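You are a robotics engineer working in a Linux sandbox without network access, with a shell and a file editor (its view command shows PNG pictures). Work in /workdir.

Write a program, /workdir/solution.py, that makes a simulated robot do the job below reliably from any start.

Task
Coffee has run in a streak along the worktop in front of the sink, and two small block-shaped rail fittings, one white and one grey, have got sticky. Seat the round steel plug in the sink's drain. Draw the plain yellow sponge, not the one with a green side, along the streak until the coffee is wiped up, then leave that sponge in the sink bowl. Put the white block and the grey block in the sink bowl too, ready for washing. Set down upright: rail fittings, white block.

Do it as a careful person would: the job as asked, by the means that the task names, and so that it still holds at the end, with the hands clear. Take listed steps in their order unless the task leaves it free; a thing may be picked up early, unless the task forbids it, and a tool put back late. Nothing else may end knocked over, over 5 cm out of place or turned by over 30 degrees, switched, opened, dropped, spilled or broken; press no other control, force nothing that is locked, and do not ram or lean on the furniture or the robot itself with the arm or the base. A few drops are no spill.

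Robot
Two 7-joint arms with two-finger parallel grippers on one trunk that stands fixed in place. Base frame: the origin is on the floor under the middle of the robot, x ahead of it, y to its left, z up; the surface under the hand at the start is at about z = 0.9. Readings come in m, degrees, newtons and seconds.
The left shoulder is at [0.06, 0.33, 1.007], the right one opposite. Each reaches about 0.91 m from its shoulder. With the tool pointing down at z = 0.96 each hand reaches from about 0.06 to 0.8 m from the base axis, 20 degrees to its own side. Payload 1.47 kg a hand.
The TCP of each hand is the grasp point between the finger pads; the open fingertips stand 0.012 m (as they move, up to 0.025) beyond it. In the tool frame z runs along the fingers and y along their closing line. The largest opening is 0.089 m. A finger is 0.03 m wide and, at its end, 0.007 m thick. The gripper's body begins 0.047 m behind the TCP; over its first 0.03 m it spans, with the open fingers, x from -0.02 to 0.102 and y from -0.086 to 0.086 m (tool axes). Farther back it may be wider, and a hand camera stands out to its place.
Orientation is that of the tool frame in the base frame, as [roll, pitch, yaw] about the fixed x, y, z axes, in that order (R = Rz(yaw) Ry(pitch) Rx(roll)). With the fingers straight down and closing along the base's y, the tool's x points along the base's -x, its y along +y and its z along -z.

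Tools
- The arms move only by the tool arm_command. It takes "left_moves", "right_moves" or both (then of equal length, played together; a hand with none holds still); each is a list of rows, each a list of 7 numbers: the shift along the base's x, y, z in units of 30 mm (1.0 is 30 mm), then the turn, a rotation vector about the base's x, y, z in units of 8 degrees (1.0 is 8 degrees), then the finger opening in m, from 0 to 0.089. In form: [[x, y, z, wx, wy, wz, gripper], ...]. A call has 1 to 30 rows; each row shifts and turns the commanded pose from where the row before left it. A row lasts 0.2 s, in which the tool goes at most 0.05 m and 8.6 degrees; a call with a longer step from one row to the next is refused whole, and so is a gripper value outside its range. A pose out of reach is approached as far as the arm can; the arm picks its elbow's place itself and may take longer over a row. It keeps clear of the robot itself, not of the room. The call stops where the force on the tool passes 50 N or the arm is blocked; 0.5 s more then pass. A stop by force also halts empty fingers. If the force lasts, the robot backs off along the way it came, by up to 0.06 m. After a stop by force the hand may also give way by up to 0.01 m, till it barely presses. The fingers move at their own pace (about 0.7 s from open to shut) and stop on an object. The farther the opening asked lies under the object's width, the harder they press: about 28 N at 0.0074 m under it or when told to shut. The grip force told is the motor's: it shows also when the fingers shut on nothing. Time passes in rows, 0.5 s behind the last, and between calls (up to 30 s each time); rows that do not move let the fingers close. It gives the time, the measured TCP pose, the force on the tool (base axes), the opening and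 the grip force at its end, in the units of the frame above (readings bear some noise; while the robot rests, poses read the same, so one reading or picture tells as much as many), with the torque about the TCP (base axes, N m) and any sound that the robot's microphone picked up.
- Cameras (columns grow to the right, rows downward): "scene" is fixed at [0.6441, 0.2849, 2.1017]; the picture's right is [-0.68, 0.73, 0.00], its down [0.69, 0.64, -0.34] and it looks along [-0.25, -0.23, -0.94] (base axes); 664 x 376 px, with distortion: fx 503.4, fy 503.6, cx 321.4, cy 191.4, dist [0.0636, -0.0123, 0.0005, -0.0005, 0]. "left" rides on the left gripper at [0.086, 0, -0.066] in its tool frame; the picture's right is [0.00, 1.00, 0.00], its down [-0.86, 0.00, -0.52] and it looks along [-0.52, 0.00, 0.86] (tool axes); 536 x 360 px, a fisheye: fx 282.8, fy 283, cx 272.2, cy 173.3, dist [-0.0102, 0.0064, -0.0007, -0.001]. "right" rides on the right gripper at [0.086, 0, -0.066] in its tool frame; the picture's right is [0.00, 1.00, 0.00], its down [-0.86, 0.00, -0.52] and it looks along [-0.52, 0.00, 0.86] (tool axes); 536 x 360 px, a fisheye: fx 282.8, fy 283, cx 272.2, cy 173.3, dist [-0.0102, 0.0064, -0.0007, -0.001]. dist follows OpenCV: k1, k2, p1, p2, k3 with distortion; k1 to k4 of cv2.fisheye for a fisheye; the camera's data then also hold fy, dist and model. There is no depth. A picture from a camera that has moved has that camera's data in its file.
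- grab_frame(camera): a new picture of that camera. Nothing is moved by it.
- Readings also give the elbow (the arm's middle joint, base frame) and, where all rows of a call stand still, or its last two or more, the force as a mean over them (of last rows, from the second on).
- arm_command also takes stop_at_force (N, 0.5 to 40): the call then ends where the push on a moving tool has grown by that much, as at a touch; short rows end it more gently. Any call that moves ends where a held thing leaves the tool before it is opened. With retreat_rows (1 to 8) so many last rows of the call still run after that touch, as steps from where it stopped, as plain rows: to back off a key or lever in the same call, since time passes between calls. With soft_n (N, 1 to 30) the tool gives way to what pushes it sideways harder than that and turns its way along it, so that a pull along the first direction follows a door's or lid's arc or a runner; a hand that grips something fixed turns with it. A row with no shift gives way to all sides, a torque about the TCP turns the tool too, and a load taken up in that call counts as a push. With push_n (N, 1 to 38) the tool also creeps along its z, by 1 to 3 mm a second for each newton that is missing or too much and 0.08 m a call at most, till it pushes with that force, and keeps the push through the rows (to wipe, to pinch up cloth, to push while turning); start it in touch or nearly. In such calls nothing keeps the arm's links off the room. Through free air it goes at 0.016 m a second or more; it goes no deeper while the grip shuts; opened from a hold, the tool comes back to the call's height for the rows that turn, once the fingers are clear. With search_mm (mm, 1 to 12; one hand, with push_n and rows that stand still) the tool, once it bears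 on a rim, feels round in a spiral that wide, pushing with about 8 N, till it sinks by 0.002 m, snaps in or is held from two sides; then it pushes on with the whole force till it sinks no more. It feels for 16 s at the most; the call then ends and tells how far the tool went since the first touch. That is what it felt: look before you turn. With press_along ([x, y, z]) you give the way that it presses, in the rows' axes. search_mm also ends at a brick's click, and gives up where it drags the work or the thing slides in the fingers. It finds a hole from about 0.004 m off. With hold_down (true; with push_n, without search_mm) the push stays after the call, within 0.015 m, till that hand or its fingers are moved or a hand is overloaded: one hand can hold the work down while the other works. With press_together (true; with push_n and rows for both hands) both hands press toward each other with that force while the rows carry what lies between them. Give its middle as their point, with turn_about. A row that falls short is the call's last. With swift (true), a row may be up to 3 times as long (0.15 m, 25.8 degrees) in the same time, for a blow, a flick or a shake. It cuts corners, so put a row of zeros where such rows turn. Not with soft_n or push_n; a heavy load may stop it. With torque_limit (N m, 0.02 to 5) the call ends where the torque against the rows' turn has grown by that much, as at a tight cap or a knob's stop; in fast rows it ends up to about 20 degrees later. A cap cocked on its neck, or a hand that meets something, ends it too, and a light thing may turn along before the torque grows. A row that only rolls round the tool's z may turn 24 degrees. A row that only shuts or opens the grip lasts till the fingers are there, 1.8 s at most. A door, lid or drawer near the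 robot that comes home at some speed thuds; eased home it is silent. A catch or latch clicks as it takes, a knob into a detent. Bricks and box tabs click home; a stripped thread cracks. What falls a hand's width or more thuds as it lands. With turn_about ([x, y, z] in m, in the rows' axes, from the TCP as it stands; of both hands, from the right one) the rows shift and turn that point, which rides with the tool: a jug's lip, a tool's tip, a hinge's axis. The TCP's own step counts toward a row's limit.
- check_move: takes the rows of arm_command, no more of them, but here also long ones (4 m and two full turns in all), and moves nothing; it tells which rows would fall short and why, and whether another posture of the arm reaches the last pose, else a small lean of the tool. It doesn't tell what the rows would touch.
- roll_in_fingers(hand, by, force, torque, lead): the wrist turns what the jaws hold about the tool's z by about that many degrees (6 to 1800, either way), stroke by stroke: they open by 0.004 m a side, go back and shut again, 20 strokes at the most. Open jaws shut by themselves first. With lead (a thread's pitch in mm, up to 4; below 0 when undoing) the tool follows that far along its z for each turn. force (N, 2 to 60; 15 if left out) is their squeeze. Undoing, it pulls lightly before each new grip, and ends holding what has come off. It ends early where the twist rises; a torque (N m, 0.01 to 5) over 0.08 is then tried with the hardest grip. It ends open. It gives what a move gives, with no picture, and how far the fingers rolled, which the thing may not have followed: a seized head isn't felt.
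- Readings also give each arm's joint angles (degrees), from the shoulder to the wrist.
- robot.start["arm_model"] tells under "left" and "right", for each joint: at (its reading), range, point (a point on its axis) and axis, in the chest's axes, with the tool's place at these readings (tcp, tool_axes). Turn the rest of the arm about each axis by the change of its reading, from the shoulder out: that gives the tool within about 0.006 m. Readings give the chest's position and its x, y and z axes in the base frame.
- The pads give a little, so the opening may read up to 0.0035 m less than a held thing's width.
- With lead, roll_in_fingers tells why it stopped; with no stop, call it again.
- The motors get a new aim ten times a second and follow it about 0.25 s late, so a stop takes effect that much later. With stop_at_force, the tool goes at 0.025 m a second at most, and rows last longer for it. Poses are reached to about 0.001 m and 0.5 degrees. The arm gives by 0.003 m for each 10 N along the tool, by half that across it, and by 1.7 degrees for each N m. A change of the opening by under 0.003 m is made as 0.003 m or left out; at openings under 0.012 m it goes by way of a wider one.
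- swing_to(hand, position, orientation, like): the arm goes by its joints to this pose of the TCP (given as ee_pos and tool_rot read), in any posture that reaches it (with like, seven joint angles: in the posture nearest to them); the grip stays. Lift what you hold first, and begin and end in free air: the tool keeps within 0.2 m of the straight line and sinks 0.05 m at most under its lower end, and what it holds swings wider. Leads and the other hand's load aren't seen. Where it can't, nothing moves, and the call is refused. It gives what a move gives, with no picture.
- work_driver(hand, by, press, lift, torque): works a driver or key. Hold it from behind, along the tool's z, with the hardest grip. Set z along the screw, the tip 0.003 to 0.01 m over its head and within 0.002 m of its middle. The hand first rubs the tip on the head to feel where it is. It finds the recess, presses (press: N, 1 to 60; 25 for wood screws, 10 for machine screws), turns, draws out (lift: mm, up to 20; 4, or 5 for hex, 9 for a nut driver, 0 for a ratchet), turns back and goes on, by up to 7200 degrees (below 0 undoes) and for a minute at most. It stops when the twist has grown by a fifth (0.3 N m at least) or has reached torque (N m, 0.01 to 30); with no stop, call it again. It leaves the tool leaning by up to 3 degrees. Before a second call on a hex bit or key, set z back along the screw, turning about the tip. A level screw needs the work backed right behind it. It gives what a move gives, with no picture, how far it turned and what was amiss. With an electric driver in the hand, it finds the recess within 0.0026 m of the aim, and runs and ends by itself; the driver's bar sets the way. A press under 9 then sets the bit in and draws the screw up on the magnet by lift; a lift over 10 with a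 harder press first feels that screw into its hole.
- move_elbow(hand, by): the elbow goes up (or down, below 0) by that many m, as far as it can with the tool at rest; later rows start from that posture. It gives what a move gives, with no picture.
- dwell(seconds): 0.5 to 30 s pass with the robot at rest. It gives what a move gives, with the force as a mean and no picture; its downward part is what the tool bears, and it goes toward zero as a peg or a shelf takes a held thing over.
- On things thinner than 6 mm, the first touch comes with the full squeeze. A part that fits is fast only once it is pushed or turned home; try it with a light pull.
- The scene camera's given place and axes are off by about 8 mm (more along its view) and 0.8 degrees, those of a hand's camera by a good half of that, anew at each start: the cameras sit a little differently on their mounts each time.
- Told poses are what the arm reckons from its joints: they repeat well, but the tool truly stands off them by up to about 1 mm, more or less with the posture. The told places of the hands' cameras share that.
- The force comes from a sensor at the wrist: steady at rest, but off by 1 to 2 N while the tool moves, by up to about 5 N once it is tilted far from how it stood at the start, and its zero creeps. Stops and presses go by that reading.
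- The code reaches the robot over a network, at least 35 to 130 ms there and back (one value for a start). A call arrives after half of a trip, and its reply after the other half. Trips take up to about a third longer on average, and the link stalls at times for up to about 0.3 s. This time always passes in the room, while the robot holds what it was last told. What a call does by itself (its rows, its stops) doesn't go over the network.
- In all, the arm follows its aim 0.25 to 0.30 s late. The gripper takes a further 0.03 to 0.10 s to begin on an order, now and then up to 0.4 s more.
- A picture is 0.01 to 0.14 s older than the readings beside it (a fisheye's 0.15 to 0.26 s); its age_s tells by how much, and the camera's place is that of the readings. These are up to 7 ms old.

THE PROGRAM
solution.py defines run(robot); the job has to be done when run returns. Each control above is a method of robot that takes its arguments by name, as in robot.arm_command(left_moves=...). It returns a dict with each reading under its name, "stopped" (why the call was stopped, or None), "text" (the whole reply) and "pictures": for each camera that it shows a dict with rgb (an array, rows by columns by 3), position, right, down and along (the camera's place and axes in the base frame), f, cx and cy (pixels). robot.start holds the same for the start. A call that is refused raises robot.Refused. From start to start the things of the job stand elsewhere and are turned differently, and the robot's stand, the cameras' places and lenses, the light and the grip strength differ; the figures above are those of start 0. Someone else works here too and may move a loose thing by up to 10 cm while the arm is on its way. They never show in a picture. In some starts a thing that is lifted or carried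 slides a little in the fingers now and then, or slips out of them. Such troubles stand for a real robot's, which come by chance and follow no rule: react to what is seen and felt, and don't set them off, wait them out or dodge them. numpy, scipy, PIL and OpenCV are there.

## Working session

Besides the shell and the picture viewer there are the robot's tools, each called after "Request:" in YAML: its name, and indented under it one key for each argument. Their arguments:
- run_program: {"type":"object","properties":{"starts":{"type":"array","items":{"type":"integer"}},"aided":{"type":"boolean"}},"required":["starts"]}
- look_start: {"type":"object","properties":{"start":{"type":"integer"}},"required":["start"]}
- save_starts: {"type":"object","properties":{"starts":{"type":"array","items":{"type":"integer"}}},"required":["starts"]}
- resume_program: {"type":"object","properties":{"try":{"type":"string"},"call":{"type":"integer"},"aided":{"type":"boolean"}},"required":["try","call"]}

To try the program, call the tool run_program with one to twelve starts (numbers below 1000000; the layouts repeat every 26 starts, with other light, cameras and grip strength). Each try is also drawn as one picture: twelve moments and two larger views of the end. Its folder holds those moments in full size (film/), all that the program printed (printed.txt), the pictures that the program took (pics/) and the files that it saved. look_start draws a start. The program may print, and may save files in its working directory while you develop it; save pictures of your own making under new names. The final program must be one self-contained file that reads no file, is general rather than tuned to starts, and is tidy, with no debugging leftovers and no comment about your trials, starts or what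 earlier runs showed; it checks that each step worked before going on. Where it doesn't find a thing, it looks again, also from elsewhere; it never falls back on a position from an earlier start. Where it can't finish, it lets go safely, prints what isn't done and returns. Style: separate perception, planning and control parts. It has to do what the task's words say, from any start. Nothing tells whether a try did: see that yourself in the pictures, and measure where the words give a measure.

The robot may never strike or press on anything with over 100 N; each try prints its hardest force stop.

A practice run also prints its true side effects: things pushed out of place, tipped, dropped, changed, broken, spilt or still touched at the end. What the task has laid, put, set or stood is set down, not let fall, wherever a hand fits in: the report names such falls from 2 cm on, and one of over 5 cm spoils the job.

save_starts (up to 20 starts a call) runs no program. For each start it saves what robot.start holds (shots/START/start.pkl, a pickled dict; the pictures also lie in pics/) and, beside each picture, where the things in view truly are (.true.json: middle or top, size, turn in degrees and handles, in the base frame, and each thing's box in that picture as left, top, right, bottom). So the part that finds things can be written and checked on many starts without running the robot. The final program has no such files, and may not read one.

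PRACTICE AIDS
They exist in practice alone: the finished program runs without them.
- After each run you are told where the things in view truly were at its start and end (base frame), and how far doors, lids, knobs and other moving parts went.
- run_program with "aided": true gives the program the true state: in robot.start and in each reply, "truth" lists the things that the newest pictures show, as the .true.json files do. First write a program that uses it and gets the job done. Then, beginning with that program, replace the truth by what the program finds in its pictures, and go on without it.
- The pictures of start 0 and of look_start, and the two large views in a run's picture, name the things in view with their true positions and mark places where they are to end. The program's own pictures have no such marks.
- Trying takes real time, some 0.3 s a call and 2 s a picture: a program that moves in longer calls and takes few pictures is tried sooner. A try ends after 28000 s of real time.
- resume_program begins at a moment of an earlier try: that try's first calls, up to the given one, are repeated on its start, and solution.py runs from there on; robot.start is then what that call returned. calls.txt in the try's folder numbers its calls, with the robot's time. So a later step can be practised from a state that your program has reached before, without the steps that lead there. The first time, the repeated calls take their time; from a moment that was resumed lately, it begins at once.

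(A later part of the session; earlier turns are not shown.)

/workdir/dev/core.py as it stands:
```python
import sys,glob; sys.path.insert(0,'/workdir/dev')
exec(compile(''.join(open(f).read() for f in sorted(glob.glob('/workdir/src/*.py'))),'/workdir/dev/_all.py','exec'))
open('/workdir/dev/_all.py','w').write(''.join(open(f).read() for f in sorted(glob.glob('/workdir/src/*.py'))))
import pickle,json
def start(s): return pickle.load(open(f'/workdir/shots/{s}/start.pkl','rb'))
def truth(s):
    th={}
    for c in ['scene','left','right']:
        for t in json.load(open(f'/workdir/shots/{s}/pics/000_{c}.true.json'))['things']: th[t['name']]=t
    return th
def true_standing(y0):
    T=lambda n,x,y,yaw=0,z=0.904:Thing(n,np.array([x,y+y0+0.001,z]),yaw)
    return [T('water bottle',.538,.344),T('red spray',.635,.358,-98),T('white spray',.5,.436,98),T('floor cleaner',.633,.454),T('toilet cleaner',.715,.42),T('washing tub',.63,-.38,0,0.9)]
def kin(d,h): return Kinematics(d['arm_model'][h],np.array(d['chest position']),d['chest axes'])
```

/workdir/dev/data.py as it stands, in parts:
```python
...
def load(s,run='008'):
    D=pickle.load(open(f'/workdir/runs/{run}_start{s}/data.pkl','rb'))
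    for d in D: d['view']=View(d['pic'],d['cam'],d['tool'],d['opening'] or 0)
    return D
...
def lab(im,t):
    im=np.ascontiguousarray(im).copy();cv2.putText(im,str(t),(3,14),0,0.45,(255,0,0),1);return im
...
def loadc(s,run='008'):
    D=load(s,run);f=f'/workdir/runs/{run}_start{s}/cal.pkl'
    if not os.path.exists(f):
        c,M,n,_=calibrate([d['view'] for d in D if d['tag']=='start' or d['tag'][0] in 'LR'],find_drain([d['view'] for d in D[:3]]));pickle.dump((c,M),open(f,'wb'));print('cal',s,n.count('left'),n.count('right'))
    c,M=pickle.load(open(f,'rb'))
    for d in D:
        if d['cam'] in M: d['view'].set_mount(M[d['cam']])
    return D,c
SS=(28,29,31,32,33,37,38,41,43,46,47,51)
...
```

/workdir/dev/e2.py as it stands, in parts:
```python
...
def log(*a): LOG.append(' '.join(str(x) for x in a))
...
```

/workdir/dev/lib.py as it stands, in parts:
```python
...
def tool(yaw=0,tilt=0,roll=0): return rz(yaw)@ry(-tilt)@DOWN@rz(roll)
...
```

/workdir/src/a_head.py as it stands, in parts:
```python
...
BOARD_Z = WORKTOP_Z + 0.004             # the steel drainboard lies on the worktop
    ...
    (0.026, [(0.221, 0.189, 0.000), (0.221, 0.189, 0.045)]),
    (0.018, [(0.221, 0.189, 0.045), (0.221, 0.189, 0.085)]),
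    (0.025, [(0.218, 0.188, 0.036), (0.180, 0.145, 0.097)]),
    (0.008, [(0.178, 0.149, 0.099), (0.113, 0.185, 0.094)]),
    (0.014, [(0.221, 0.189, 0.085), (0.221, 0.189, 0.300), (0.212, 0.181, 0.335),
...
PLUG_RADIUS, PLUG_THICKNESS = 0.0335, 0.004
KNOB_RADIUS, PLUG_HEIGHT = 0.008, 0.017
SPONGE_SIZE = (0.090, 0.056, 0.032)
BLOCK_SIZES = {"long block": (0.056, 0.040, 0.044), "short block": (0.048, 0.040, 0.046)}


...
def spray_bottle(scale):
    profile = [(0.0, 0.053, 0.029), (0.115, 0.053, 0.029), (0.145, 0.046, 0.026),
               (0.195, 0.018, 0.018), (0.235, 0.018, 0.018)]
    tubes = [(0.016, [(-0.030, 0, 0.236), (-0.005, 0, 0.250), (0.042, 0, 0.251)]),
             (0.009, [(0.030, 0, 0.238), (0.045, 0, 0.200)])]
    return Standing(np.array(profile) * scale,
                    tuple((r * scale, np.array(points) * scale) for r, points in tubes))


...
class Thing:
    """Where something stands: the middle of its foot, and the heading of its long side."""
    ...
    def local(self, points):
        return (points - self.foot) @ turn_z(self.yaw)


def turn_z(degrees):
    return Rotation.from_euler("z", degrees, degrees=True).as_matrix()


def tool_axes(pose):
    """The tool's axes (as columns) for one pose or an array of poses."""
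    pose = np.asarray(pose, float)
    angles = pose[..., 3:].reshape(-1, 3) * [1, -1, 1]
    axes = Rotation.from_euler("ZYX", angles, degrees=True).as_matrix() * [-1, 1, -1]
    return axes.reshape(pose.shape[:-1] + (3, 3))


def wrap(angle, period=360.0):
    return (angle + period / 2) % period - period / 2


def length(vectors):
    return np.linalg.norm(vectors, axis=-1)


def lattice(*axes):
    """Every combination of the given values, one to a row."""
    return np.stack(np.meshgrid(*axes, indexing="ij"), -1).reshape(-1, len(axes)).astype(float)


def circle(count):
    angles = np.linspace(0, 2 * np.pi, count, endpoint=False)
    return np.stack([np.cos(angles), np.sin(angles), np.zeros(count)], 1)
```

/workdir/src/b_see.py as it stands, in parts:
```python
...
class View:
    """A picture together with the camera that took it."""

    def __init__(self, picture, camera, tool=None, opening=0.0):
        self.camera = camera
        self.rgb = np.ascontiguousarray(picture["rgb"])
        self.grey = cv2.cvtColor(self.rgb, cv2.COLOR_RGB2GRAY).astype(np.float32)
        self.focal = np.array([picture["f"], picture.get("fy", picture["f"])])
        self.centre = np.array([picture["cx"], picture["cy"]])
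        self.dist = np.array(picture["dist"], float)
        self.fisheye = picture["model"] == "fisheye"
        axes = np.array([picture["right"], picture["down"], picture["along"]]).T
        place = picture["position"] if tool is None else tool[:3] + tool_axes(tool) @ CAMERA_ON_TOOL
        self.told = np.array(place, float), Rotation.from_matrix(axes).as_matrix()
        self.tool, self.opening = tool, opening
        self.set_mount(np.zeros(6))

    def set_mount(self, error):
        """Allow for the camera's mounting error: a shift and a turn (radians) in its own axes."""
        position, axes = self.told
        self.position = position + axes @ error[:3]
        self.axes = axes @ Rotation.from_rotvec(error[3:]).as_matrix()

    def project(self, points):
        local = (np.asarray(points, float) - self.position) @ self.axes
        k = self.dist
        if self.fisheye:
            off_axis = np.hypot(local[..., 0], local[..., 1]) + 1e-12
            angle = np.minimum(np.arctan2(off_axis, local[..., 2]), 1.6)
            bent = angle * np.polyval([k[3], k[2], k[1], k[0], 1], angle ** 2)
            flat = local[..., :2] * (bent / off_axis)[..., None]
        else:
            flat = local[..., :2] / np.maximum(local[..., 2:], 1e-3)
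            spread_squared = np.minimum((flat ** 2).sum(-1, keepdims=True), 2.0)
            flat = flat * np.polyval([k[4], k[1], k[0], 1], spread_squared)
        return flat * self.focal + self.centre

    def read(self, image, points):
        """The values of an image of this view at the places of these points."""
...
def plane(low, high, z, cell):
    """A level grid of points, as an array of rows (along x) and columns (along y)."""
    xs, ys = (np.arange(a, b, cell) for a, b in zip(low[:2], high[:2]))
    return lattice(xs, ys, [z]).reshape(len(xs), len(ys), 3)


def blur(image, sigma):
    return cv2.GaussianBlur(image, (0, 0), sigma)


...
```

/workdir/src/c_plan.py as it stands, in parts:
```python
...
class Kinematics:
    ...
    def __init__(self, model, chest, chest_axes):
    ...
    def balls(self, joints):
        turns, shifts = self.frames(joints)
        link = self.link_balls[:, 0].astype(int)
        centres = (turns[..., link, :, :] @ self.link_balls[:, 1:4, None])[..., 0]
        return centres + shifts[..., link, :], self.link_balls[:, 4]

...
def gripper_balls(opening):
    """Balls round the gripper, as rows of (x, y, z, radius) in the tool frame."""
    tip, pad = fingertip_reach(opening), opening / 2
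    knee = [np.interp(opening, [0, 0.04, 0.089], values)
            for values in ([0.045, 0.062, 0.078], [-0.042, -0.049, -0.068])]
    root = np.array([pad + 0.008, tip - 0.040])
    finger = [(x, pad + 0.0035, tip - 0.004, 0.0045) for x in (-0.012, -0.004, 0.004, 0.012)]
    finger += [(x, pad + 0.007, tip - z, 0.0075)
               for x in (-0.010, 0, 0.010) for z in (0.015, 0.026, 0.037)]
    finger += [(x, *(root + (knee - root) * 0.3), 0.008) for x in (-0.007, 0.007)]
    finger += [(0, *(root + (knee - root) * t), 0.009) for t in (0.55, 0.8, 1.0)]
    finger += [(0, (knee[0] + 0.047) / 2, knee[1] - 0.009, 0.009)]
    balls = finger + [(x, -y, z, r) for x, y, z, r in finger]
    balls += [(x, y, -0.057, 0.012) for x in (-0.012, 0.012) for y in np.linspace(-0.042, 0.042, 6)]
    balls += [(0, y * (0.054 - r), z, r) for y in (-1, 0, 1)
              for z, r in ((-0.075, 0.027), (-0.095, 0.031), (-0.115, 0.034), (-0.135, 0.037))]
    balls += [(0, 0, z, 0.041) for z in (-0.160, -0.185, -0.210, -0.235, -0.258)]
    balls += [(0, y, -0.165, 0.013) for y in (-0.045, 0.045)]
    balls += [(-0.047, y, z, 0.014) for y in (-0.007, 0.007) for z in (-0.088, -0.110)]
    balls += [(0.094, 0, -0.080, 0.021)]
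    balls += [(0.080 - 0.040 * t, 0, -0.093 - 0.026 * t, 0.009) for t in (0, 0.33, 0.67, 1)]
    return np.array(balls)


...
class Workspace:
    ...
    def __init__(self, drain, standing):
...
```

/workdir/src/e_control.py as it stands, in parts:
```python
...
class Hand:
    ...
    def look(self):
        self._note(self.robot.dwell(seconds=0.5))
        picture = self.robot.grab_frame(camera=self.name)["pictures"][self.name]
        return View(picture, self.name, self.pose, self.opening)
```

View /workdir/dev/m1.png

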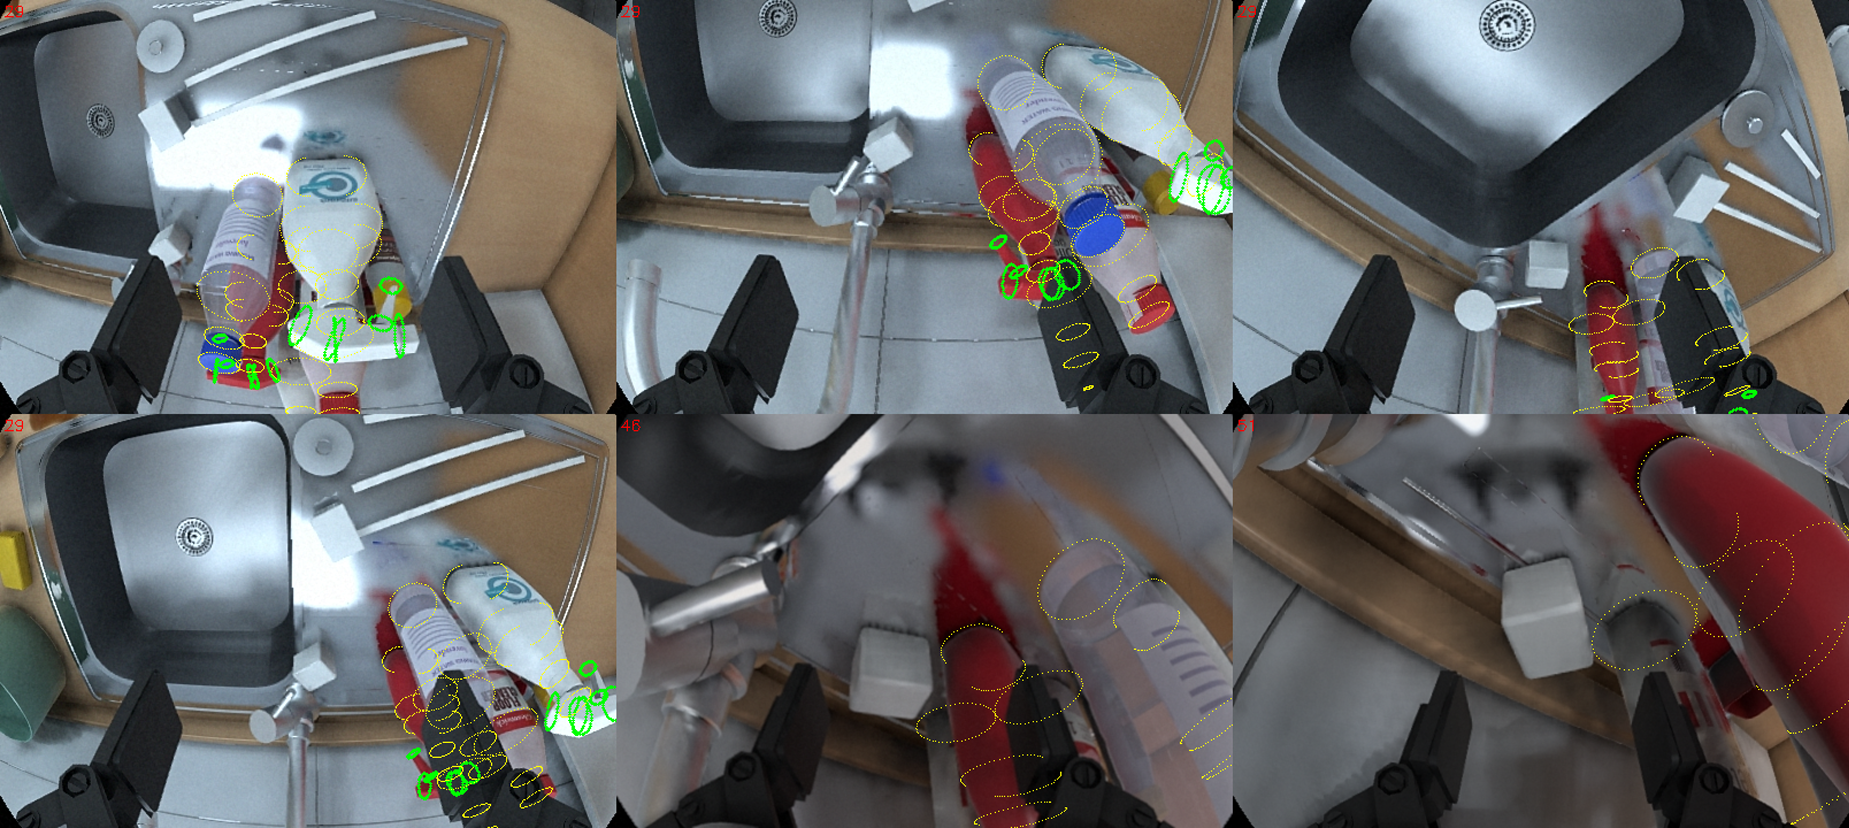

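```bash
cd /workdir; python3 - <<'E'
s=open('src/a_head.py').read()
s=s.replace("(0.018, [(0.221, 0.189, 0.045), (0.221, 0.189, 0.085)])","(0.018, [(0.221, 0.189, 0.045), (0.221, 0.189, 0.115)])")
s=s.replace("(0.008, [(0.178, 0.149, 0.099), (0.113, 0.185, 0.094)])","(0.008, [(0.178, 0.149, 0.099), (0.114, 0.184, 0.094)])")
s=s.replace("[(-0.030, 0, 0.236), (-0.005, 0, 0.250), (0.042, 0, 0.251)]","[(-0.037, 0, 0.232), (-0.008, 0, 0.250), (0.053, 0, 0.251)]").replace("[(0.030, 0, 0.238), (0.045, 0, 0.200)]","[(0.030, 0, 0.238), (0.046, 0, 0.196)]")
open('src/a_head.py','w').write(s)
s=open('src/c_plan.py').read()
s=s.replace("finger += [(0, *(root + (knee - root) * t), 0.009) for t in (0.55, 0.8, 1.0)]","finger += [(x, *(root + (knee - root) * t), 0.009) for x in (-0.005, 0.005) for t in (0.55, 0.8, 1)]")
open('src/c_plan.py','w').write(s)
s=open('src/b_see.py').read()
s=s.replace('''    def __init__(self, picture, camera, tool=None, opening=0.0):''','''    def __init__(self, picture, camera, tool=None, balls=None):''')
s=s.replace('''        self.tool, self.opening = tool, opening
''','''        self.tool, self.balls = tool, balls
''')
s=s.replace('''        self.axes = axes @ Rotation.from_rotvec(error[3:]).as_matrix()
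''','''        self.axes = axes @ Rotation.from_rotvec(error[3:]).as_matrix()
        self._clear = None

    @property
    def clear(self):
        """An image that is 1 where neither the hand nor its load is in the way."""
        if self._clear is None:
            self._clear = np.pad(np.ones_like(self.grey[4:, 4:]), 2)
            if self.tool is not None:
                centres = self.balls[:, :3] @ tool_axes(self.tool).T + self.tool[:3]
                depths = length(centres - self.position)
                for pixel, radius, depth in zip(self.project(centres), self.balls[:, 3], depths):
                    if depth > 0.055 and radius < 0.02:
                        cv2.circle(self._clear, pixel.round().astype(int).tolist(),
                                   int(self.focal[0] * (radius + 0.002) / depth), 0, -1)
        return self._clear
''')
s+='''

def edge_field(image, noise):
    """The edges of an image as doubled directions (cosine, sine) that fade where they are faint."""
    down, across = np.gradient(image)
    field = np.stack([down ** 2 - across ** 2, 2 * down * across], -1)
    return field / (down ** 2 + across ** 2 + noise ** 2)[..., None]


def level_edges(views, channel, grid, cell):
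    """The edges that the views agree on when they are laid on one level grid."""
    total, weight = 0, 0.5
    for view in views:
        seen = cv2.erode(view.read(view.clear, grid), np.ones((5, 5)))[..., None]
        total = total + seen * edge_field(blur(view.read(channel(view), grid), 0.8), 10 * cell)
        weight = weight + seen
    return total / weight


def shade(view):
    return np.log(view.grey + 20)


def outline_match(edges, outline, normals, cell):
    """How well a level outline lies along the edges, with its middle at each cell."""
    half = int(np.abs(outline).max() / cell) + 1
    kernels = np.zeros((2 * half + 1, 2 * half + 1, 2), np.float32)
    doubled = np.stack([normals[:, 0] ** 2 - normals[:, 1] ** 2, 2 * normals[:, 0] * normals[:, 1]], 1)
    np.add.at(kernels, tuple(np.round(outline[:, :2] / cell).astype(int).T + half), doubled / len(outline))
    return sum(cv2.filter2D(edges[..., i], -1, kernels[..., i], borderType=cv2.BORDER_CONSTANT)
               for i in range(2))


def peaks(scores, apart, count):
    """The cells of the highest scores that lie some cells apart."""
    scores, found = scores.copy(), []
    for _ in range(count):
        row, column = np.unravel_index(scores.argmax(), scores.shape)
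        found.append((row, column))
        scores[max(row - apart, 0):row + apart, max(column - apart, 0):column + apart] = -np.inf
    return found


def box_edges(size, eye=None):
    """Points on a box's edges and the edges' directions: those seen from the eye, or its top's."""
    half = np.array(size) / 2 - 0.0007
    points, directions = [], []
    for axis, first, second in lattice(range(3), [-1, 1], [-1, 1]):
        direction = np.eye(3)[int(axis)]
        faces = np.roll(direction, 1) * first, np.roll(direction, 2) * second
        middle = (faces[0] + faces[1]) * half + [0, 0, size[2] / 2]
        if eye is None and middle[2] < 0.9 * size[2]:
            continue
        if eye is None or max(face @ (eye - middle) for face in faces) > 0:
            points.append(middle + np.linspace(-0.8, 0.8, 12)[:, None] * direction * half)
            directions.append(np.tile(direction, (12, 1)))
    return np.concatenate(points), np.concatenate(directions)


def edge_support(view, field, points, directions):
    """How well the picture's edges run along these points, and how many of them are in sight."""
    along = view.project(points + directions * 0.001) - view.project(points)
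    across, down = (along / (length(along)[:, None] + 1e-9)).T
    found = view.read(field, points)
    agreement = found[:, 0] * (across ** 2 - down ** 2) - found[:, 1] * 2 * across * down
    return agreement, view.read(view.clear, points)


def fit_outline(views, channel, guess, edges_seen):
    """Shift and turn a thing till its edges lie on those of the pictures."""
    def placed(values):
        return replace(guess, foot=guess.foot + [*values[:2] * 0.001, 0], yaw=guess.yaw + 2 * values[2])

    def supports(values, fields):
        thing, turn = placed(values), turn_z(placed(values).yaw)
        found = [edge_support(view, field, thing.points(points), directions @ turn.T)
                 for view, field, (points, directions) in zip(views, fields, models)]
        return np.array([(agreement @ seen) / max(seen.sum(), 0.6 * len(seen)) for agreement, seen in found])

    models = [edges_seen(guess.size, guess.local(view.position)) for view in views]
    sharp = [view.edges(channel) for view in views]
    values = np.zeros(3)
    for fields, step in (([blur(field, 1.5) for field in sharp], 2.0), (sharp, 0.7)):
        simplex = values + step * np.vstack([np.zeros(3), np.eye(3)])
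        values = minimize(lambda v: -supports(v, fields).sum(), values, method="Nelder-Mead",
                          options={"initial_simplex": simplex, "xatol": 0.1, "fatol": 0.01}).x
    return placed(values), supports(values, sharp)


def box_candidates(views, channel, name, size, low, high, z, count, cell=0.0015):
    """The likeliest places of a box's top between two corners of a level surface."""
    grid = plane(low, high, z + size[2], cell)
    edges = blur(level_edges(views, channel, grid, cell), 0.7)
    outline, directions = box_edges(size)
    yaws = np.arange(0, 180, 6)
    scores = np.array([outline_match(edges, outline @ turn_z(yaw).T, directions @ turn_z(yaw + 90).T, cell)
                       for yaw in yaws])
    return [Thing(name, grid[cell_] - [0, 0, size[2]], float(yaws[scores[:, cell_[0], cell_[1]].argmax()]), size,
                  scores.max(0)[cell_])
            for cell_ in peaks(scores.max(0), int(0.02 / cell), count)]
'''
s=s.replace('''    def project(self, points):''','''    def edges(self, channel):
        if channel not in self._edges:
            self._edges[channel] = edge_field(blur(channel(self), 0.7), 0.015)
        return self._edges[channel]

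    def project(self, points):''').replace('''        self.tool, self.balls = tool, balls
''','''        self.tool, self.balls = tool, balls
        self._edges = {}
''')
open('src/b_see.py','w').write(s)
s=open('src/e_control.py').read()
s=s.replace("View(picture, self.name, self.pose, self.opening)","View(picture, self.name, self.pose, self.balls())")
open('src/e_control.py','w').write(s)
s=open('dev/data.py').read()
s=s.replace("d['opening'] or 0)","gripper_balls(d['opening'] or 0))")
s+='''
def tt(d,n):
    t=d['truth'][n]
    if 'corners' in t:
        c=np.array(t['corners']);e=c[0]-c[1];return Thing(n,np.r_[t['centre'][:2],t['centre'][2]-.016],np.degrees(np.arctan2(e[1],e[0])),SPONGE_SIZE)
    return Thing(n,np.r_[t['centre'][:2],t['foot_top_z'][0]],t['yaw'],tuple(t['size']))
def tags(D,*T): return [d for d in D if d['tag'] in T]
def views(D,*T): return [d['view'] for d in tags(D,*T)]
'''
open('dev/data.py','w').write(s)
E
cd dev; cat > t3.py <<'E'
from data import *
import time
for s in SS:
    D,dr=loadc(s);V=views(D,'L0','L1','L2','L3','L4');d=tags(D,'L4')[0];t0=time.time()
    for n,k in(('rail bracket','long block'),('rail end block','short block')):
        T=tt(d,n);C=box_candidates(V,shade,k,BLOCK_SIZES[k],dr[:2]+[-.28,.12],dr[:2]+[.31,.66],BOARD_Z,5);o=[]
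        for c in C:
            f,sc=fit_outline(V,shade,c,box_edges);e=(f.foot-T.foot)[:2]*1000
            o.append(('*%s %.0f '%(np.round(e,1),wrap(f.yaw-T.yaw,180)) if length(e)<10 else '')+'%.2f/%.2f'%(c.score,np.sort(sc)[-3:].mean()))
        print(s,k[0],' | '.join(o),'%.1f'%(time.time()-t0))
ims=[(v.rgb*(0.4+0.6*v.clear[...,None])).astype(np.uint8) for v in views(D,'L0','entry rail end block','at sink plug')]
grid(ims,3,'/workdir/dev/m1.png',0.7)
E
OMP_NUM_THREADS=1 python3 t3.py | grep -v ^cal
```

```text
28 l *[-0.7 -0.8] 0 0.75/0.63 | 0.54/0.63 | 0.28/0.37 | 0.28/0.29 | 0.27/0.34 1.3
28 s *[-1.2 -1.6] 1 0.72/0.84 | 0.48/0.59 | 0.35/0.48 | *[-1.3 -1.7] 1 0.34/0.84 | 0.29/0.37 2.4
29 l *[-0.3 -0.1] -4 0.71/0.55 | 0.51/0.62 | 0.26/0.33 | 0.25/0.18 | 0.25/0.23 1.2
29 s *[-0.7 -0.4] -0 0.72/0.80 | 0.48/0.51 | 0.27/0.26 | 0.25/0.40 | 0.25/0.20 2.2
31 l *[-0.2 -0.3] 1 0.84/0.63 | 0.56/0.66 | 0.30/0.32 | 0.28/0.33 | 0.27/0.23 1.0
31 s *[-1.2 -0.5] -0 0.72/0.74 | 0.60/0.64 | 0.28/0.23 | 0.27/0.34 | 0.27/0.26 2.2
32 l *[0.2 0.7] -2 0.80/0.63 | 0.58/0.61 | 0.27/0.34 | 0.26/0.29 | 0.26/0.27 1.2
32 s *[-1.1  1.3] -0 0.81/0.76 | 0.58/0.59 | 0.29/0.36 | 0.29/0.40 | 0.27/0.27 2.2
33 l *[-0.1 -0.9] -2 0.76/0.64 | 0.61/0.61 | *[ 0.1 -0.2] -1 0.30/0.75 | 0.28/0.29 | 0.26/0.33 1.1
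33 s *[-1.1 -0.7] 0 0.76/0.74 | 0.55/0.63 | 0.32/0.31 | 0.27/0.17 | 0.26/0.25 2.2
37 l *[-0.2 -1.8] 1 0.78/0.68 | 0.66/0.78 | 0.36/0.78 | 0.34/0.34 | 0.33/0.40 1.2
37 s *[-0.4 -1.6] 1 0.76/0.83 | 0.57/0.51 | *[-0.5 -1.7] 1 0.37/0.83 | 0.36/0.42 | 0.35/0.38 2.2
38 l *[ 1.2 -0.1] -0 0.75/0.69 | 0.65/0.75 | 0.38/0.39 | 0.31/0.38 | 0.29/0.43 0.9
38 s *[-0.  -0.6] 2 0.78/0.85 | 0.56/0.58 | 0.37/0.38 | 0.29/0.35 | 0.28/0.38 2.1
41 l *[-0.4 -0.9] 1 0.77/0.59 | 0.60/0.55 | 0.27/0.33 | 0.26/0.19 | 0.25/0.26 1.0
41 s *[-1.  0.] -3 0.72/0.73 | 0.54/0.52 | 0.26/0.26 | 0.26/0.26 | 0.26/0.33 2.3
43 l *[-1.1 -1. ] 2 0.73/0.71 | 0.71/0.74 | 0.39/0.33 | 0.33/0.28 | 0.26/0.24 1.1
43 s *[-0.4 -0.3] -0 0.78/0.82 | 0.56/0.60 | 0.35/0.31 | 0.30/0.26 | 0.29/0.25 2.2
46 l *[-0.6 -2. ] 0 0.83/0.70 | 0.59/0.59 | 0.27/0.28 | 0.27/0.47 | 0.27/0.19 1.2
46 s *[-1.3 -0.1] -0 0.74/0.78 | 0.59/0.68 | 0.28/0.68 | 0.26/0.28 | 0.25/0.25 2.3
47 l *[ 1.1 -0.4] 1 0.82/0.67 | 0.41/0.43 | *[ 0.9 -0.5] 0 0.28/0.67 | 0.28/0.34 | 0.26/0.21 1.1
47 s *[ 0.  -0.4] -0 0.70/0.79 | 0.59/0.66 | 0.33/0.33 | 0.29/0.25 | 0.27/0.26 2.3
51 l *[-0.5 -1.1] 2 0.75/0.65 | 0.48/0.64 | 0.29/0.34 | 0.26/0.18 | 0.26/0.24 1.1
51 s 0.51/0.63 | *[1.1 0.5] -3 0.50/0.72 | 0.30/0.22 | 0.27/0.22 | 0.25/0.29 2.3
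```

View /workdir/dev/m1.png

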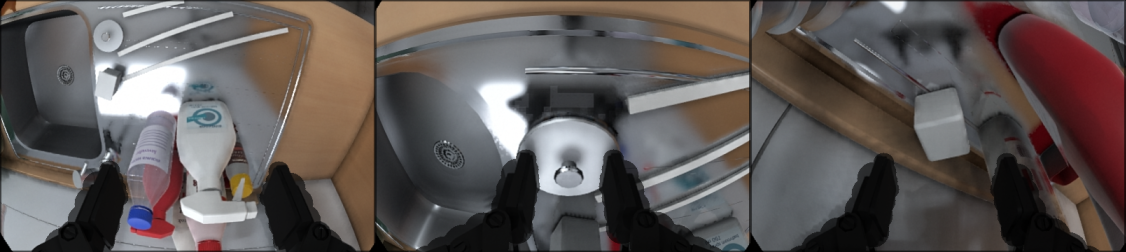

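```bash
cd /workdir/dev; cat >> data.py <<'E'
def crop(v,thing,edges=None,half=0.05,px=220,draw=True):
    c=thing.foot+[0,0,thing.size[2]/2];q=v.project(c);r=max(12,v.focal[0]*half/length(c-v.position));k=px/(2*r)
    im=cv2.warpAffine(v.rgb,np.array([[k,0,px/2-k*q[0]],[0,k,px/2-k*q[1]]]),(px,px),flags=cv2.INTER_CUBIC)
    if edges:
        for p in v.project(thing.points(edges(thing.size,thing.local(v.position))[0])): cv2.circle(im,tuple(((p-q)*k+px/2).round().astype(int).tolist()),1,(255,0,0),-1)
    return im
E
cat > t3.py <<'E'
from data import *
ims=[]
for s,n in((29,'rail bracket'),(41,'rail bracket'),(41,'rail end block'),(29,'sink plug')):
    D,dr=loadc(s)
    for d in tags(D,'L0','L1','L2','L4','entry '+n,'at '+n): ims.append(crop(d['view'],tt(d,n),box_edges if 'rail' in n else None))
grid(ims,6,'/workdir/dev/m1.png',1.1)
E
OMP_NUM_THREADS=1 python3 t3.py | grep -v ^cal
```

```text
(no output)
```

View /workdir/dev/m1.png

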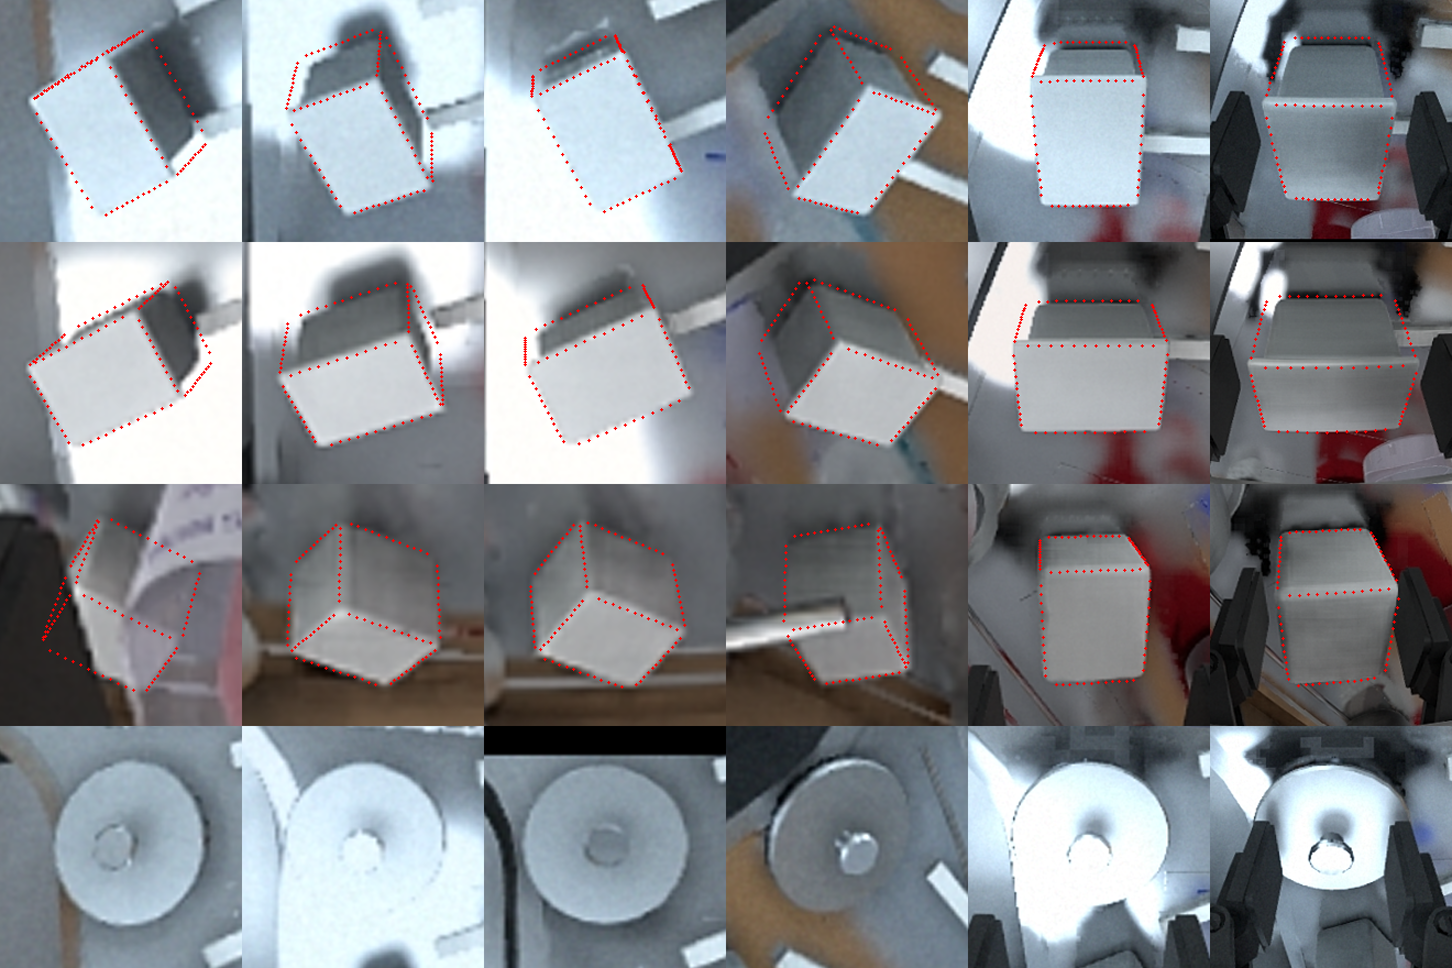

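```bash
cd /workdir; python3 - <<'E'
s=open('src/a_head.py').read()
s=s.replace('''SPONGE_SIZE = (0.090, 0.056, 0.032)
BLOCK_SIZES = {"long block": (0.056, 0.040, 0.044), "short block": (0.048, 0.040, 0.046)}
''','''PLUG, SPONGE, WHITE, GREY = "plug", "yellow sponge", "white block", "grey block"
SIZES = {PLUG: (2 * PLUG_RADIUS, 2 * PLUG_RADIUS, PLUG_HEIGHT), SPONGE: (0.090, 0.056, 0.032),
         WHITE: (0.056, 0.040, 0.044), GREY: (0.048, 0.040, 0.046)}
OVERHANG = {WHITE: 0.0025}              # its top plate stands out over its body
''')
open('src/a_head.py','w').write(s)
s=open('src/b_see.py').read()
i=s.index('def box_edges');j=s.index('def edge_support')
s=s[:i]+'''def edge_model(thing, eye=None):
    """Points on a thing's edges, with the edges' directions, in its own frame.

    These are the edges seen from the eye, or those of its top if there is no eye."""
    if thing.name == PLUG:
        rings = [(PLUG_RADIUS, PLUG_THICKNESS, 48), (KNOB_RADIUS, PLUG_HEIGHT - 0.001, 16)]
        rings = [(circle(count) * radius + [0, 0, z], circle(count) @ turn_z(90).T)
                 for radius, z, count in rings[:1 if eye is None else 2]]
        return tuple(np.concatenate(parts) for parts in zip(*rings))
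    points, directions = [], []
    for axis, first, second in lattice(range(3), [-1, 1], [-1, 1]):
        direction = np.eye(3)[int(axis)]
        faces = np.roll(direction, 1) * first, np.roll(direction, 2) * second
        on_top = (faces[0] + faces[1])[2] > 0
        inset = 0.0007 + (0 if on_top else OVERHANG.get(thing.name, 0)) * np.array([1, 1, 0])
        half = np.array(thing.size) / 2 - inset
        middle = (faces[0] + faces[1]) * half + [0, 0, thing.size[2] / 2]
        if on_top if eye is None else max(face @ (thing.local(eye) - middle) for face in faces) > 0:
            count = 14 if on_top else 7
            points.append(middle + np.linspace(-0.8, 0.8, count)[:, None] * direction * half)
            directions.append(np.tile(direction, (count, 1)))
    return np.concatenate(points), np.concatenate(directions)


'''+s[j:]
i=s.index('def fit_outline')
s=s[:i]+'''def fit_edges(views, guess):
    """Shift and turn a thing till its edges lie on those of the pictures."""
    def placed(values):
        turn = 0 if guess.name == PLUG else 2 * values[2]
        return replace(guess, foot=guess.foot + [*values[:2] * 0.001, 0], yaw=guess.yaw + turn)

    def supports(values, fields):
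        thing, turn = placed(values), turn_z(placed(values).yaw)
        return np.array([edge_support(view, field, thing.points(points), directions @ turn.T)
                         for view, field, (points, directions) in zip(views, fields, models)])

    models = [edge_model(guess, view.position) for view in views]
    sharp = [view.edges(channel_of(guess)) for view in views]
    values = np.zeros(3)
    for fields, step in (([blur(field, 1.5) for field in sharp], 2.0), (sharp, 0.7)):
        simplex = values + step * np.vstack([np.zeros(3), np.eye(3)])
        values = minimize(lambda v: -supports(v, fields).sum(), values, method="Nelder-Mead",
                          options={"initial_simplex": simplex, "xatol": 0.1, "fatol": 0.01}).x
    return replace(placed(values), score=np.sort(supports(values, sharp))[-3:].mean())


def candidates(views, model, low, high, count, cell=0.0015):
    """The likeliest places of a thing between two corners of the surface that it stands on."""
    outline, directions = edge_model(model)
    grid = plane(low, high, model.foot[2] + outline[0, 2], cell)
    edges = blur(level_edges(views, channel_of(model), grid, cell), 0.7)
    yaws = [0] if model.name == PLUG else range(0, 180, 6)
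    scores = np.array([outline_match(edges, outline @ turn_z(yaw).T, directions @ turn_z(yaw + 90).T, cell)
                       for yaw in yaws])
    best, turns = scores.max(0), np.array(yaws, float)[scores.argmax(0)]
    return [replace(model, foot=np.array([*grid[at][:2], model.foot[2]]), yaw=turns[at], score=best[at])
            for at in peaks(best, int(0.02 / cell), count)]
'''
s=s.replace('''    """How well the picture's edges run along these points, and how many of them are in sight."""''','''    """How well a picture's edges run along those of these points that are in sight."""''')
s=s.replace('''    return agreement, view.read(view.clear, points)
''','''    seen = view.read(view.clear, points)
    return agreement @ seen / max(seen.sum(), 0.6 * len(seen))
''')
s=s.replace('''def outline_match''','''def yellowness(view):
    red, green, blue = np.moveaxis(np.log(view.rgb.astype(np.float32) + 20), -1, 0)
    return 0.5 * (green - blue) - 0.3 * np.abs(red - green)


def channel_of(thing):
    return yellowness if thing.name == SPONGE else shade


def outline_match''')
open('src/b_see.py','w').write(s)
s=open('dev/data.py').read()
s=s.replace("return Thing(n,np.r_[t['centre'][:2],t['centre'][2]-.016],np.degrees(np.arctan2(e[1],e[0])),SPONGE_SIZE)","return Thing(SPONGE,np.r_[t['centre'][:2],t['centre'][2]-.016],np.degrees(np.arctan2(e[1],e[0])),SIZES[SPONGE])")
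s=s.replace("return Thing(n,np.r_[t['centre'][:2],t['foot_top_z'][0]]","return Thing(NAME[n],np.r_[t['centre'][:2],t['foot_top_z'][0]]").replace("def tt(","NAME={'sink plug':PLUG,'yellow sponge':SPONGE,'rail bracket':WHITE,'rail end block':GREY}\ndef tt(")
s=s.replace("edges(thing.size,thing.local(v.position))","edges(thing,v.position)")
open('dev/data.py','w').write(s)
E
cd dev; cat > t3.py <<'E'
from data import *
import time
def err(f,T): return '%4.1f %4.1f %2.0f s%.2f'%(*(f.foot-T.foot)[:2]*1000,0 if f.name==PLUG else wrap(f.yaw-T.yaw,180),f.score)
for n,k in NAME.items():
  print(k)
  for s in SS:
    D,dr=loadc(s);d=tags(D,'L4')[0];T=tt(d,n);m=replace(T,yaw=0)
    if k==SPONGE: V=views(D,'R2','R3')+[D[2]['view']];lo,hi=dr[:2]+[-.29,-.60],dr[:2]+[.2,-.15]
    else: V=views(D,'L0','L1','L2','L3','L4');lo,hi=dr[:2]+[-.28,.12],dr[:2]+[.31,.66]
    C=candidates(V,m,lo,hi,3);F=[fit_edges(V,c) for c in C];o=[('*'+err(f,T) if length(f.foot-T.foot)<.01 else 's%.2f'%f.score)+' c%.2f'%c.score for f,c in zip(F,C)]
    o2=[]
    for e in tags(D,'entry '+n)[:2]+tags(D,'at '+n)[:1]:
        o2.append(err(fit_edges([e['view']],replace(T,foot=T.foot+[.001,.001,0])),tt(e,n)))
    print(s,' | '.join(o),'||',' | '.join(o2[:1]+o2[-1:]))
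E
OMP_NUM_THREADS=1 python3 t3.py | grep -v ^cal
```

```text
plug
28 * 0.3 -1.7  0 s0.69 c0.58 | s0.35 c0.37 | s0.30 c0.27 || -1.5 -1.4  0 s0.54 | -1.8 -1.5  0 s0.76
29 *-0.0 -0.3  0 s0.74 c0.58 | s0.39 c0.39 | s0.28 c0.25 || -0.6 -0.9  0 s0.58 | -1.2 -0.2  0 s0.80
31 *-0.6 -1.1  0 s0.71 c0.61 | s0.30 c0.33 | s0.25 c0.25 || -1.4 -0.5  0 s0.58 | -1.1 -0.8  0 s0.79
32 * 0.6  0.7  0 s0.72 c0.63 | s0.36 c0.35 | s0.29 c0.26 || -0.1  0.7  0 s0.79 | -1.2 -0.6  0 s0.71
33 *-0.1 -1.5  0 s0.78 c0.66 | s0.35 c0.38 | s0.30 c0.28 || -0.7 -1.7  0 s0.58 | -1.3 -1.0  0 s0.84
37 *-0.8 -1.0  0 s0.75 c0.59 | s0.38 c0.39 | s0.26 c0.26 || -1.8 -1.8  0 s0.54 | -3.4 -0.2  0 s0.79
38 * 0.3 -1.7  0 s0.75 c0.62 | s0.38 c0.40 | s0.24 c0.26 || -0.8 -1.0  0 s0.54 | -1.8 -0.5  0 s0.77
41 *-0.5 -1.5  0 s0.75 c0.61 | s0.38 c0.43 | s0.25 c0.25 || -0.9 -1.2  0 s0.65 | -2.4 -0.4  0 s0.85
43 *-0.9 -1.4  0 s0.70 c0.58 | s0.40 c0.36 | s0.27 c0.24 ||  0.1  0.1  0 s0.57 | -0.2 -1.3  0 s0.81
46 *-0.5 -2.2  0 s0.78 c0.60 | s0.34 c0.35 | s0.29 c0.26 || -0.6  0.4  0 s0.53 | -1.9 -0.7  0 s0.76
47 *-0.4 -0.5  0 s0.75 c0.65 | s0.32 c0.36 | s0.23 c0.23 || -0.8 -0.4  0 s0.88 | -0.9  1.1  0 s0.69
51 *-0.2 -1.5  0 s0.75 c0.62 | s0.35 c0.39 | s0.23 c0.26 || -0.9 -1.3  0 s0.65 | -1.6 -0.7  0 s0.77
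yellow sponge
28 *-1.2 -0.5 -0 s0.49 c0.44 | s0.37 c0.41 | s0.20 c0.29 || -1.0 -0.1  1 s0.56 | -0.1  0.4 -0 s0.50
29 *-2.2  1.3 -1 s0.54 c0.47 | s0.39 c0.41 | s0.33 c0.36 || -2.6  0.2 -0 s0.72 | -2.2  0.1 -1 s0.60
31 *-2.3  2.1 -0 s0.55 c0.48 | s0.35 c0.39 | s0.38 c0.36 || -2.1  1.0 -0 s0.68 | -2.4  1.1 -1 s0.65
32 *-2.2  2.9 -1 s0.42 c0.50 | s0.35 c0.35 | s0.23 c0.34 || -3.3  0.9 -0 s0.79 | -3.6  0.6 -1 s0.77
33 *-1.4  0.8 -1 s0.49 c0.44 | s0.39 c0.38 | s0.24 c0.31 || -2.1 -0.5 -1 s0.72 | -2.1 -0.9 -1 s0.72
37 *-1.8  1.4  1 s0.53 c0.45 | s0.37 c0.40 | s0.22 c0.32 || -2.7  0.5 -1 s0.74 | -3.1  0.7 -1 s0.70
38 *-2.0  1.2 -1 s0.45 c0.48 | s0.40 c0.38 | s0.24 c0.34 || -2.7  0.2 -0 s0.72 | -2.8  0.3 -1 s0.69
41 *-1.9  3.2 -1 s0.55 c0.48 | s0.39 c0.39 | s0.33 c0.33 || -3.4  1.5 -1 s0.77 | -4.4  1.9 -0 s0.75
43 *-0.8  2.0 -1 s0.54 c0.45 | s0.39 c0.37 | s0.29 c0.32 || -1.3  0.5 -0 s0.67 | -1.7  0.5 -0 s0.67
46 *-2.7  2.1 -0 s0.43 c0.46 | s0.36 c0.35 | s0.19 c0.30 || -2.9  0.3 -1 s0.74 | -3.4  0.1 -1 s0.78
47 s0.40 c0.44 | * 0.4  1.5 -0 s0.50 c0.44 | s0.26 c0.32 || -0.4  0.8 -0 s0.67 | -1.0  1.1 -1 s0.58
51 *-1.6  1.4 -1 s0.54 c0.47 | s0.38 c0.42 | s0.36 c0.33 || -2.5  0.2 -0 s0.71 | -2.7  0.2 -1 s0.68
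white block
28 *-0.2 -0.2 -2 s0.77 c0.77 | s0.68 c0.55 | s0.38 c0.29 || -1.4 -1.6  0 s0.84 | -0.7 -1.1  0 s0.74
29 *-0.6  0.4 -1 s0.72 c0.71 | s0.66 c0.50 | s0.36 c0.26 || -1.2 -0.5 -0 s0.79 |  0.9  0.2 -2 s0.65
31 *-1.1  0.3 -1 s0.81 c0.84 | s0.68 c0.56 | s0.30 c0.30 || -1.6 -1.2  0 s0.81 |  1.1  1.1  1 s0.76
32 *-0.9  1.4 -2 s0.77 c0.80 | s0.67 c0.57 | s0.35 c0.26 || -1.0 -0.2 -1 s0.82 |  1.2  1.8 -1 s0.62
33 * 0.2 -0.5  0 s0.75 c0.77 | s0.70 c0.60 | * 0.2 -0.8  0 s0.84 c0.30 || -1.0 -0.9  0 s0.80 | -0.3 -1.3 -1 s0.78
37 *-1.8 -0.9  0 s0.78 c0.80 | s0.72 c0.66 | s0.72 c0.37 || -2.2 -1.2  0 s0.75 | -7.2 -2.7  4 s0.57
38 *-0.2 -0.1 -2 s0.81 c0.76 | s0.73 c0.65 | s0.42 c0.37 || -1.2 -0.3  0 s0.85 | -0.2  0.0 -1 s0.78
41 *-0.9  0.2 -1 s0.74 c0.78 | s0.64 c0.60 | s0.27 c0.27 || -1.3 -0.7 -0 s0.76 | -0.8 -0.3  1 s0.65
43 *-0.4 -0.2  0 s0.78 c0.74 | s0.76 c0.70 | s0.76 c0.39 || -61.5 11.0  5 s-0.03 | -61.7 11.5 -3 s0.14
46 *-1.3 -0.7 -1 s0.76 c0.85 | s0.73 c0.60 | s0.27 c0.28 || -2.1 -1.7 -0 s0.83 | -1.1 -0.6  0 s0.78
47 * 1.3  0.5  1 s0.72 c0.82 | s0.44 c0.41 | * 0.8  1.0 -2 s0.69 c0.29 || -0.0 -1.0 -0 s0.83 |  0.9  1.2 -1 s0.78
51 * 0.6 -1.2  0 s0.74 c0.76 | s0.70 c0.48 | s0.29 c0.29 ||  0.2 -1.3  0 s0.86 |  0.3  0.2  1 s0.72
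grey block
28 *-1.8 -1.6  1 s0.85 c0.74 | s0.60 c0.51 | s0.44 c0.33 || -1.1 -3.5 -1 s0.80 | -2.6 -0.3  5 s0.48
29 *-1.6 -0.5  0 s0.80 c0.74 | s0.55 c0.50 | s0.28 c0.28 || -1.5 -1.5 -2 s0.83 | -0.9 -0.8  0 s0.80
31 *-1.3 -0.5  1 s0.77 c0.74 | s0.57 c0.62 | s0.28 c0.29 || -1.2 -0.4  1 s0.78 | -0.2 -0.0 -1 s0.84
32 *-1.6  1.2 -0 s0.80 c0.80 | s0.61 c0.59 | s0.38 c0.30 || -1.5  2.3 -0 s0.81 | -1.3  1.9 -1 s0.72
33 *-1.5 -0.6 -0 s0.78 c0.76 | s0.68 c0.57 | s0.36 c0.33 ||  0.1  0.6  2 s0.71 |  0.2 -0.7 -0 s0.72
37 *-2.0 -1.5  2 s0.83 c0.76 | s0.57 c0.57 | s0.41 c0.36 || -3.4 -0.9  1 s0.75 | -3.8  0.5 -0 s0.72
38 *-0.4 -0.6  2 s0.86 c0.79 | s0.62 c0.57 | s0.42 c0.36 || -4.6 -0.4 -1 s0.83 |  2.6 -0.2  3 s0.77
41 *-1.7  0.1 -3 s0.76 c0.74 | s0.56 c0.56 | s0.30 c0.27 || -0.2 -1.4  0 s0.85 |  0.4 -0.9  0 s0.63
43 *-0.8 -0.3 -0 s0.85 c0.78 | s0.62 c0.56 | s0.38 c0.35 || -0.7 -2.6  0 s0.91 |  0.1  3.6  3 s0.64
46 *-1.8 -0.1 -0 s0.80 c0.76 | s0.71 c0.61 | s0.71 c0.28 || -51.9 -35.1  5 s0.18 | -60.6 -32.1 12 s0.23
47 *-1.4 -0.4 -0 s0.80 c0.69 | s0.58 c0.60 | s0.39 c0.32 ||  0.2 -0.1  0 s0.84 | -0.0  0.6 -1 s0.74
51 s0.63 c0.53 | *-0.9 -1.3 -2 s0.71 c0.50 | s0.31 c0.30 || -1.8 -2.0  0 s0.87 |  0.4  0.8 -0 s0.87
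```

```bash
cd /workdir/dev; cat > t3.py <<'E'
from data import *
D,dr=loadc(51)
ims=[lab(d['view'].rgb,d['tag']) for d in [D[1]]+tags(D,'L0','L1','L2','L3','L4','R2','R3')+[D[2]]]
grid(ims,3,'/workdir/dev/m1.png',1.0)
for n,t in D[-1]['truth'].items():
    if any(k in n for k in('bottle','washer','spray','soap')) and 'size' in t: print(n,t['centre'],t['size'],t['yaw'])
for n,t in load(47)[-1]['truth'].items():
    if any(k in n for k in('gel','floor','soap','cream')) and 'size' in t: print(n,t['centre'],t['size'],t['yaw'])
E
OMP_NUM_THREADS=1 python3 t3.py | grep -v ^cal
```

```text
ironing water bottle [0.538, 0.344, 1.031] [0.07, 0.07, 0.254] -76.0
limescale spray [0.5, 0.436, 1.036] [0.106, 0.055, 0.264] -82.0
scouring cream bottle [0.585, 0.517, 0.981] [0.048, 0.043, 0.154] -90.0
floor cleaner bottle [0.632, 0.453, 1.037] [0.083, 0.058, 0.266] -85.0
degreaser spray [0.635, 0.358, 1.018] [0.092, 0.048, 0.228] 82.0
crank washer [0.64, -0.387, 1.007] [0.243, 0.219, 0.215] -90.0
toilet gel bottle [0.715, 0.423, 1.05] [0.077, 0.048, 0.292] -90.0
red soap dish [0.675, 0.537, 0.926] [0.07, 0.05, 0.045] -80.0
scouring cream bottle [0.585, 0.417, 0.981] [0.048, 0.043, 0.154] -90.0
floor cleaner bottle [0.632, 0.353, 1.037] [0.083, 0.058, 0.266] -85.0
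toilet gel bottle [0.715, 0.323, 1.05] [0.077, 0.048, 0.292] -90.0
red soap dish [0.675, 0.437, 0.926] [0.07, 0.05, 0.045] -80.0
```

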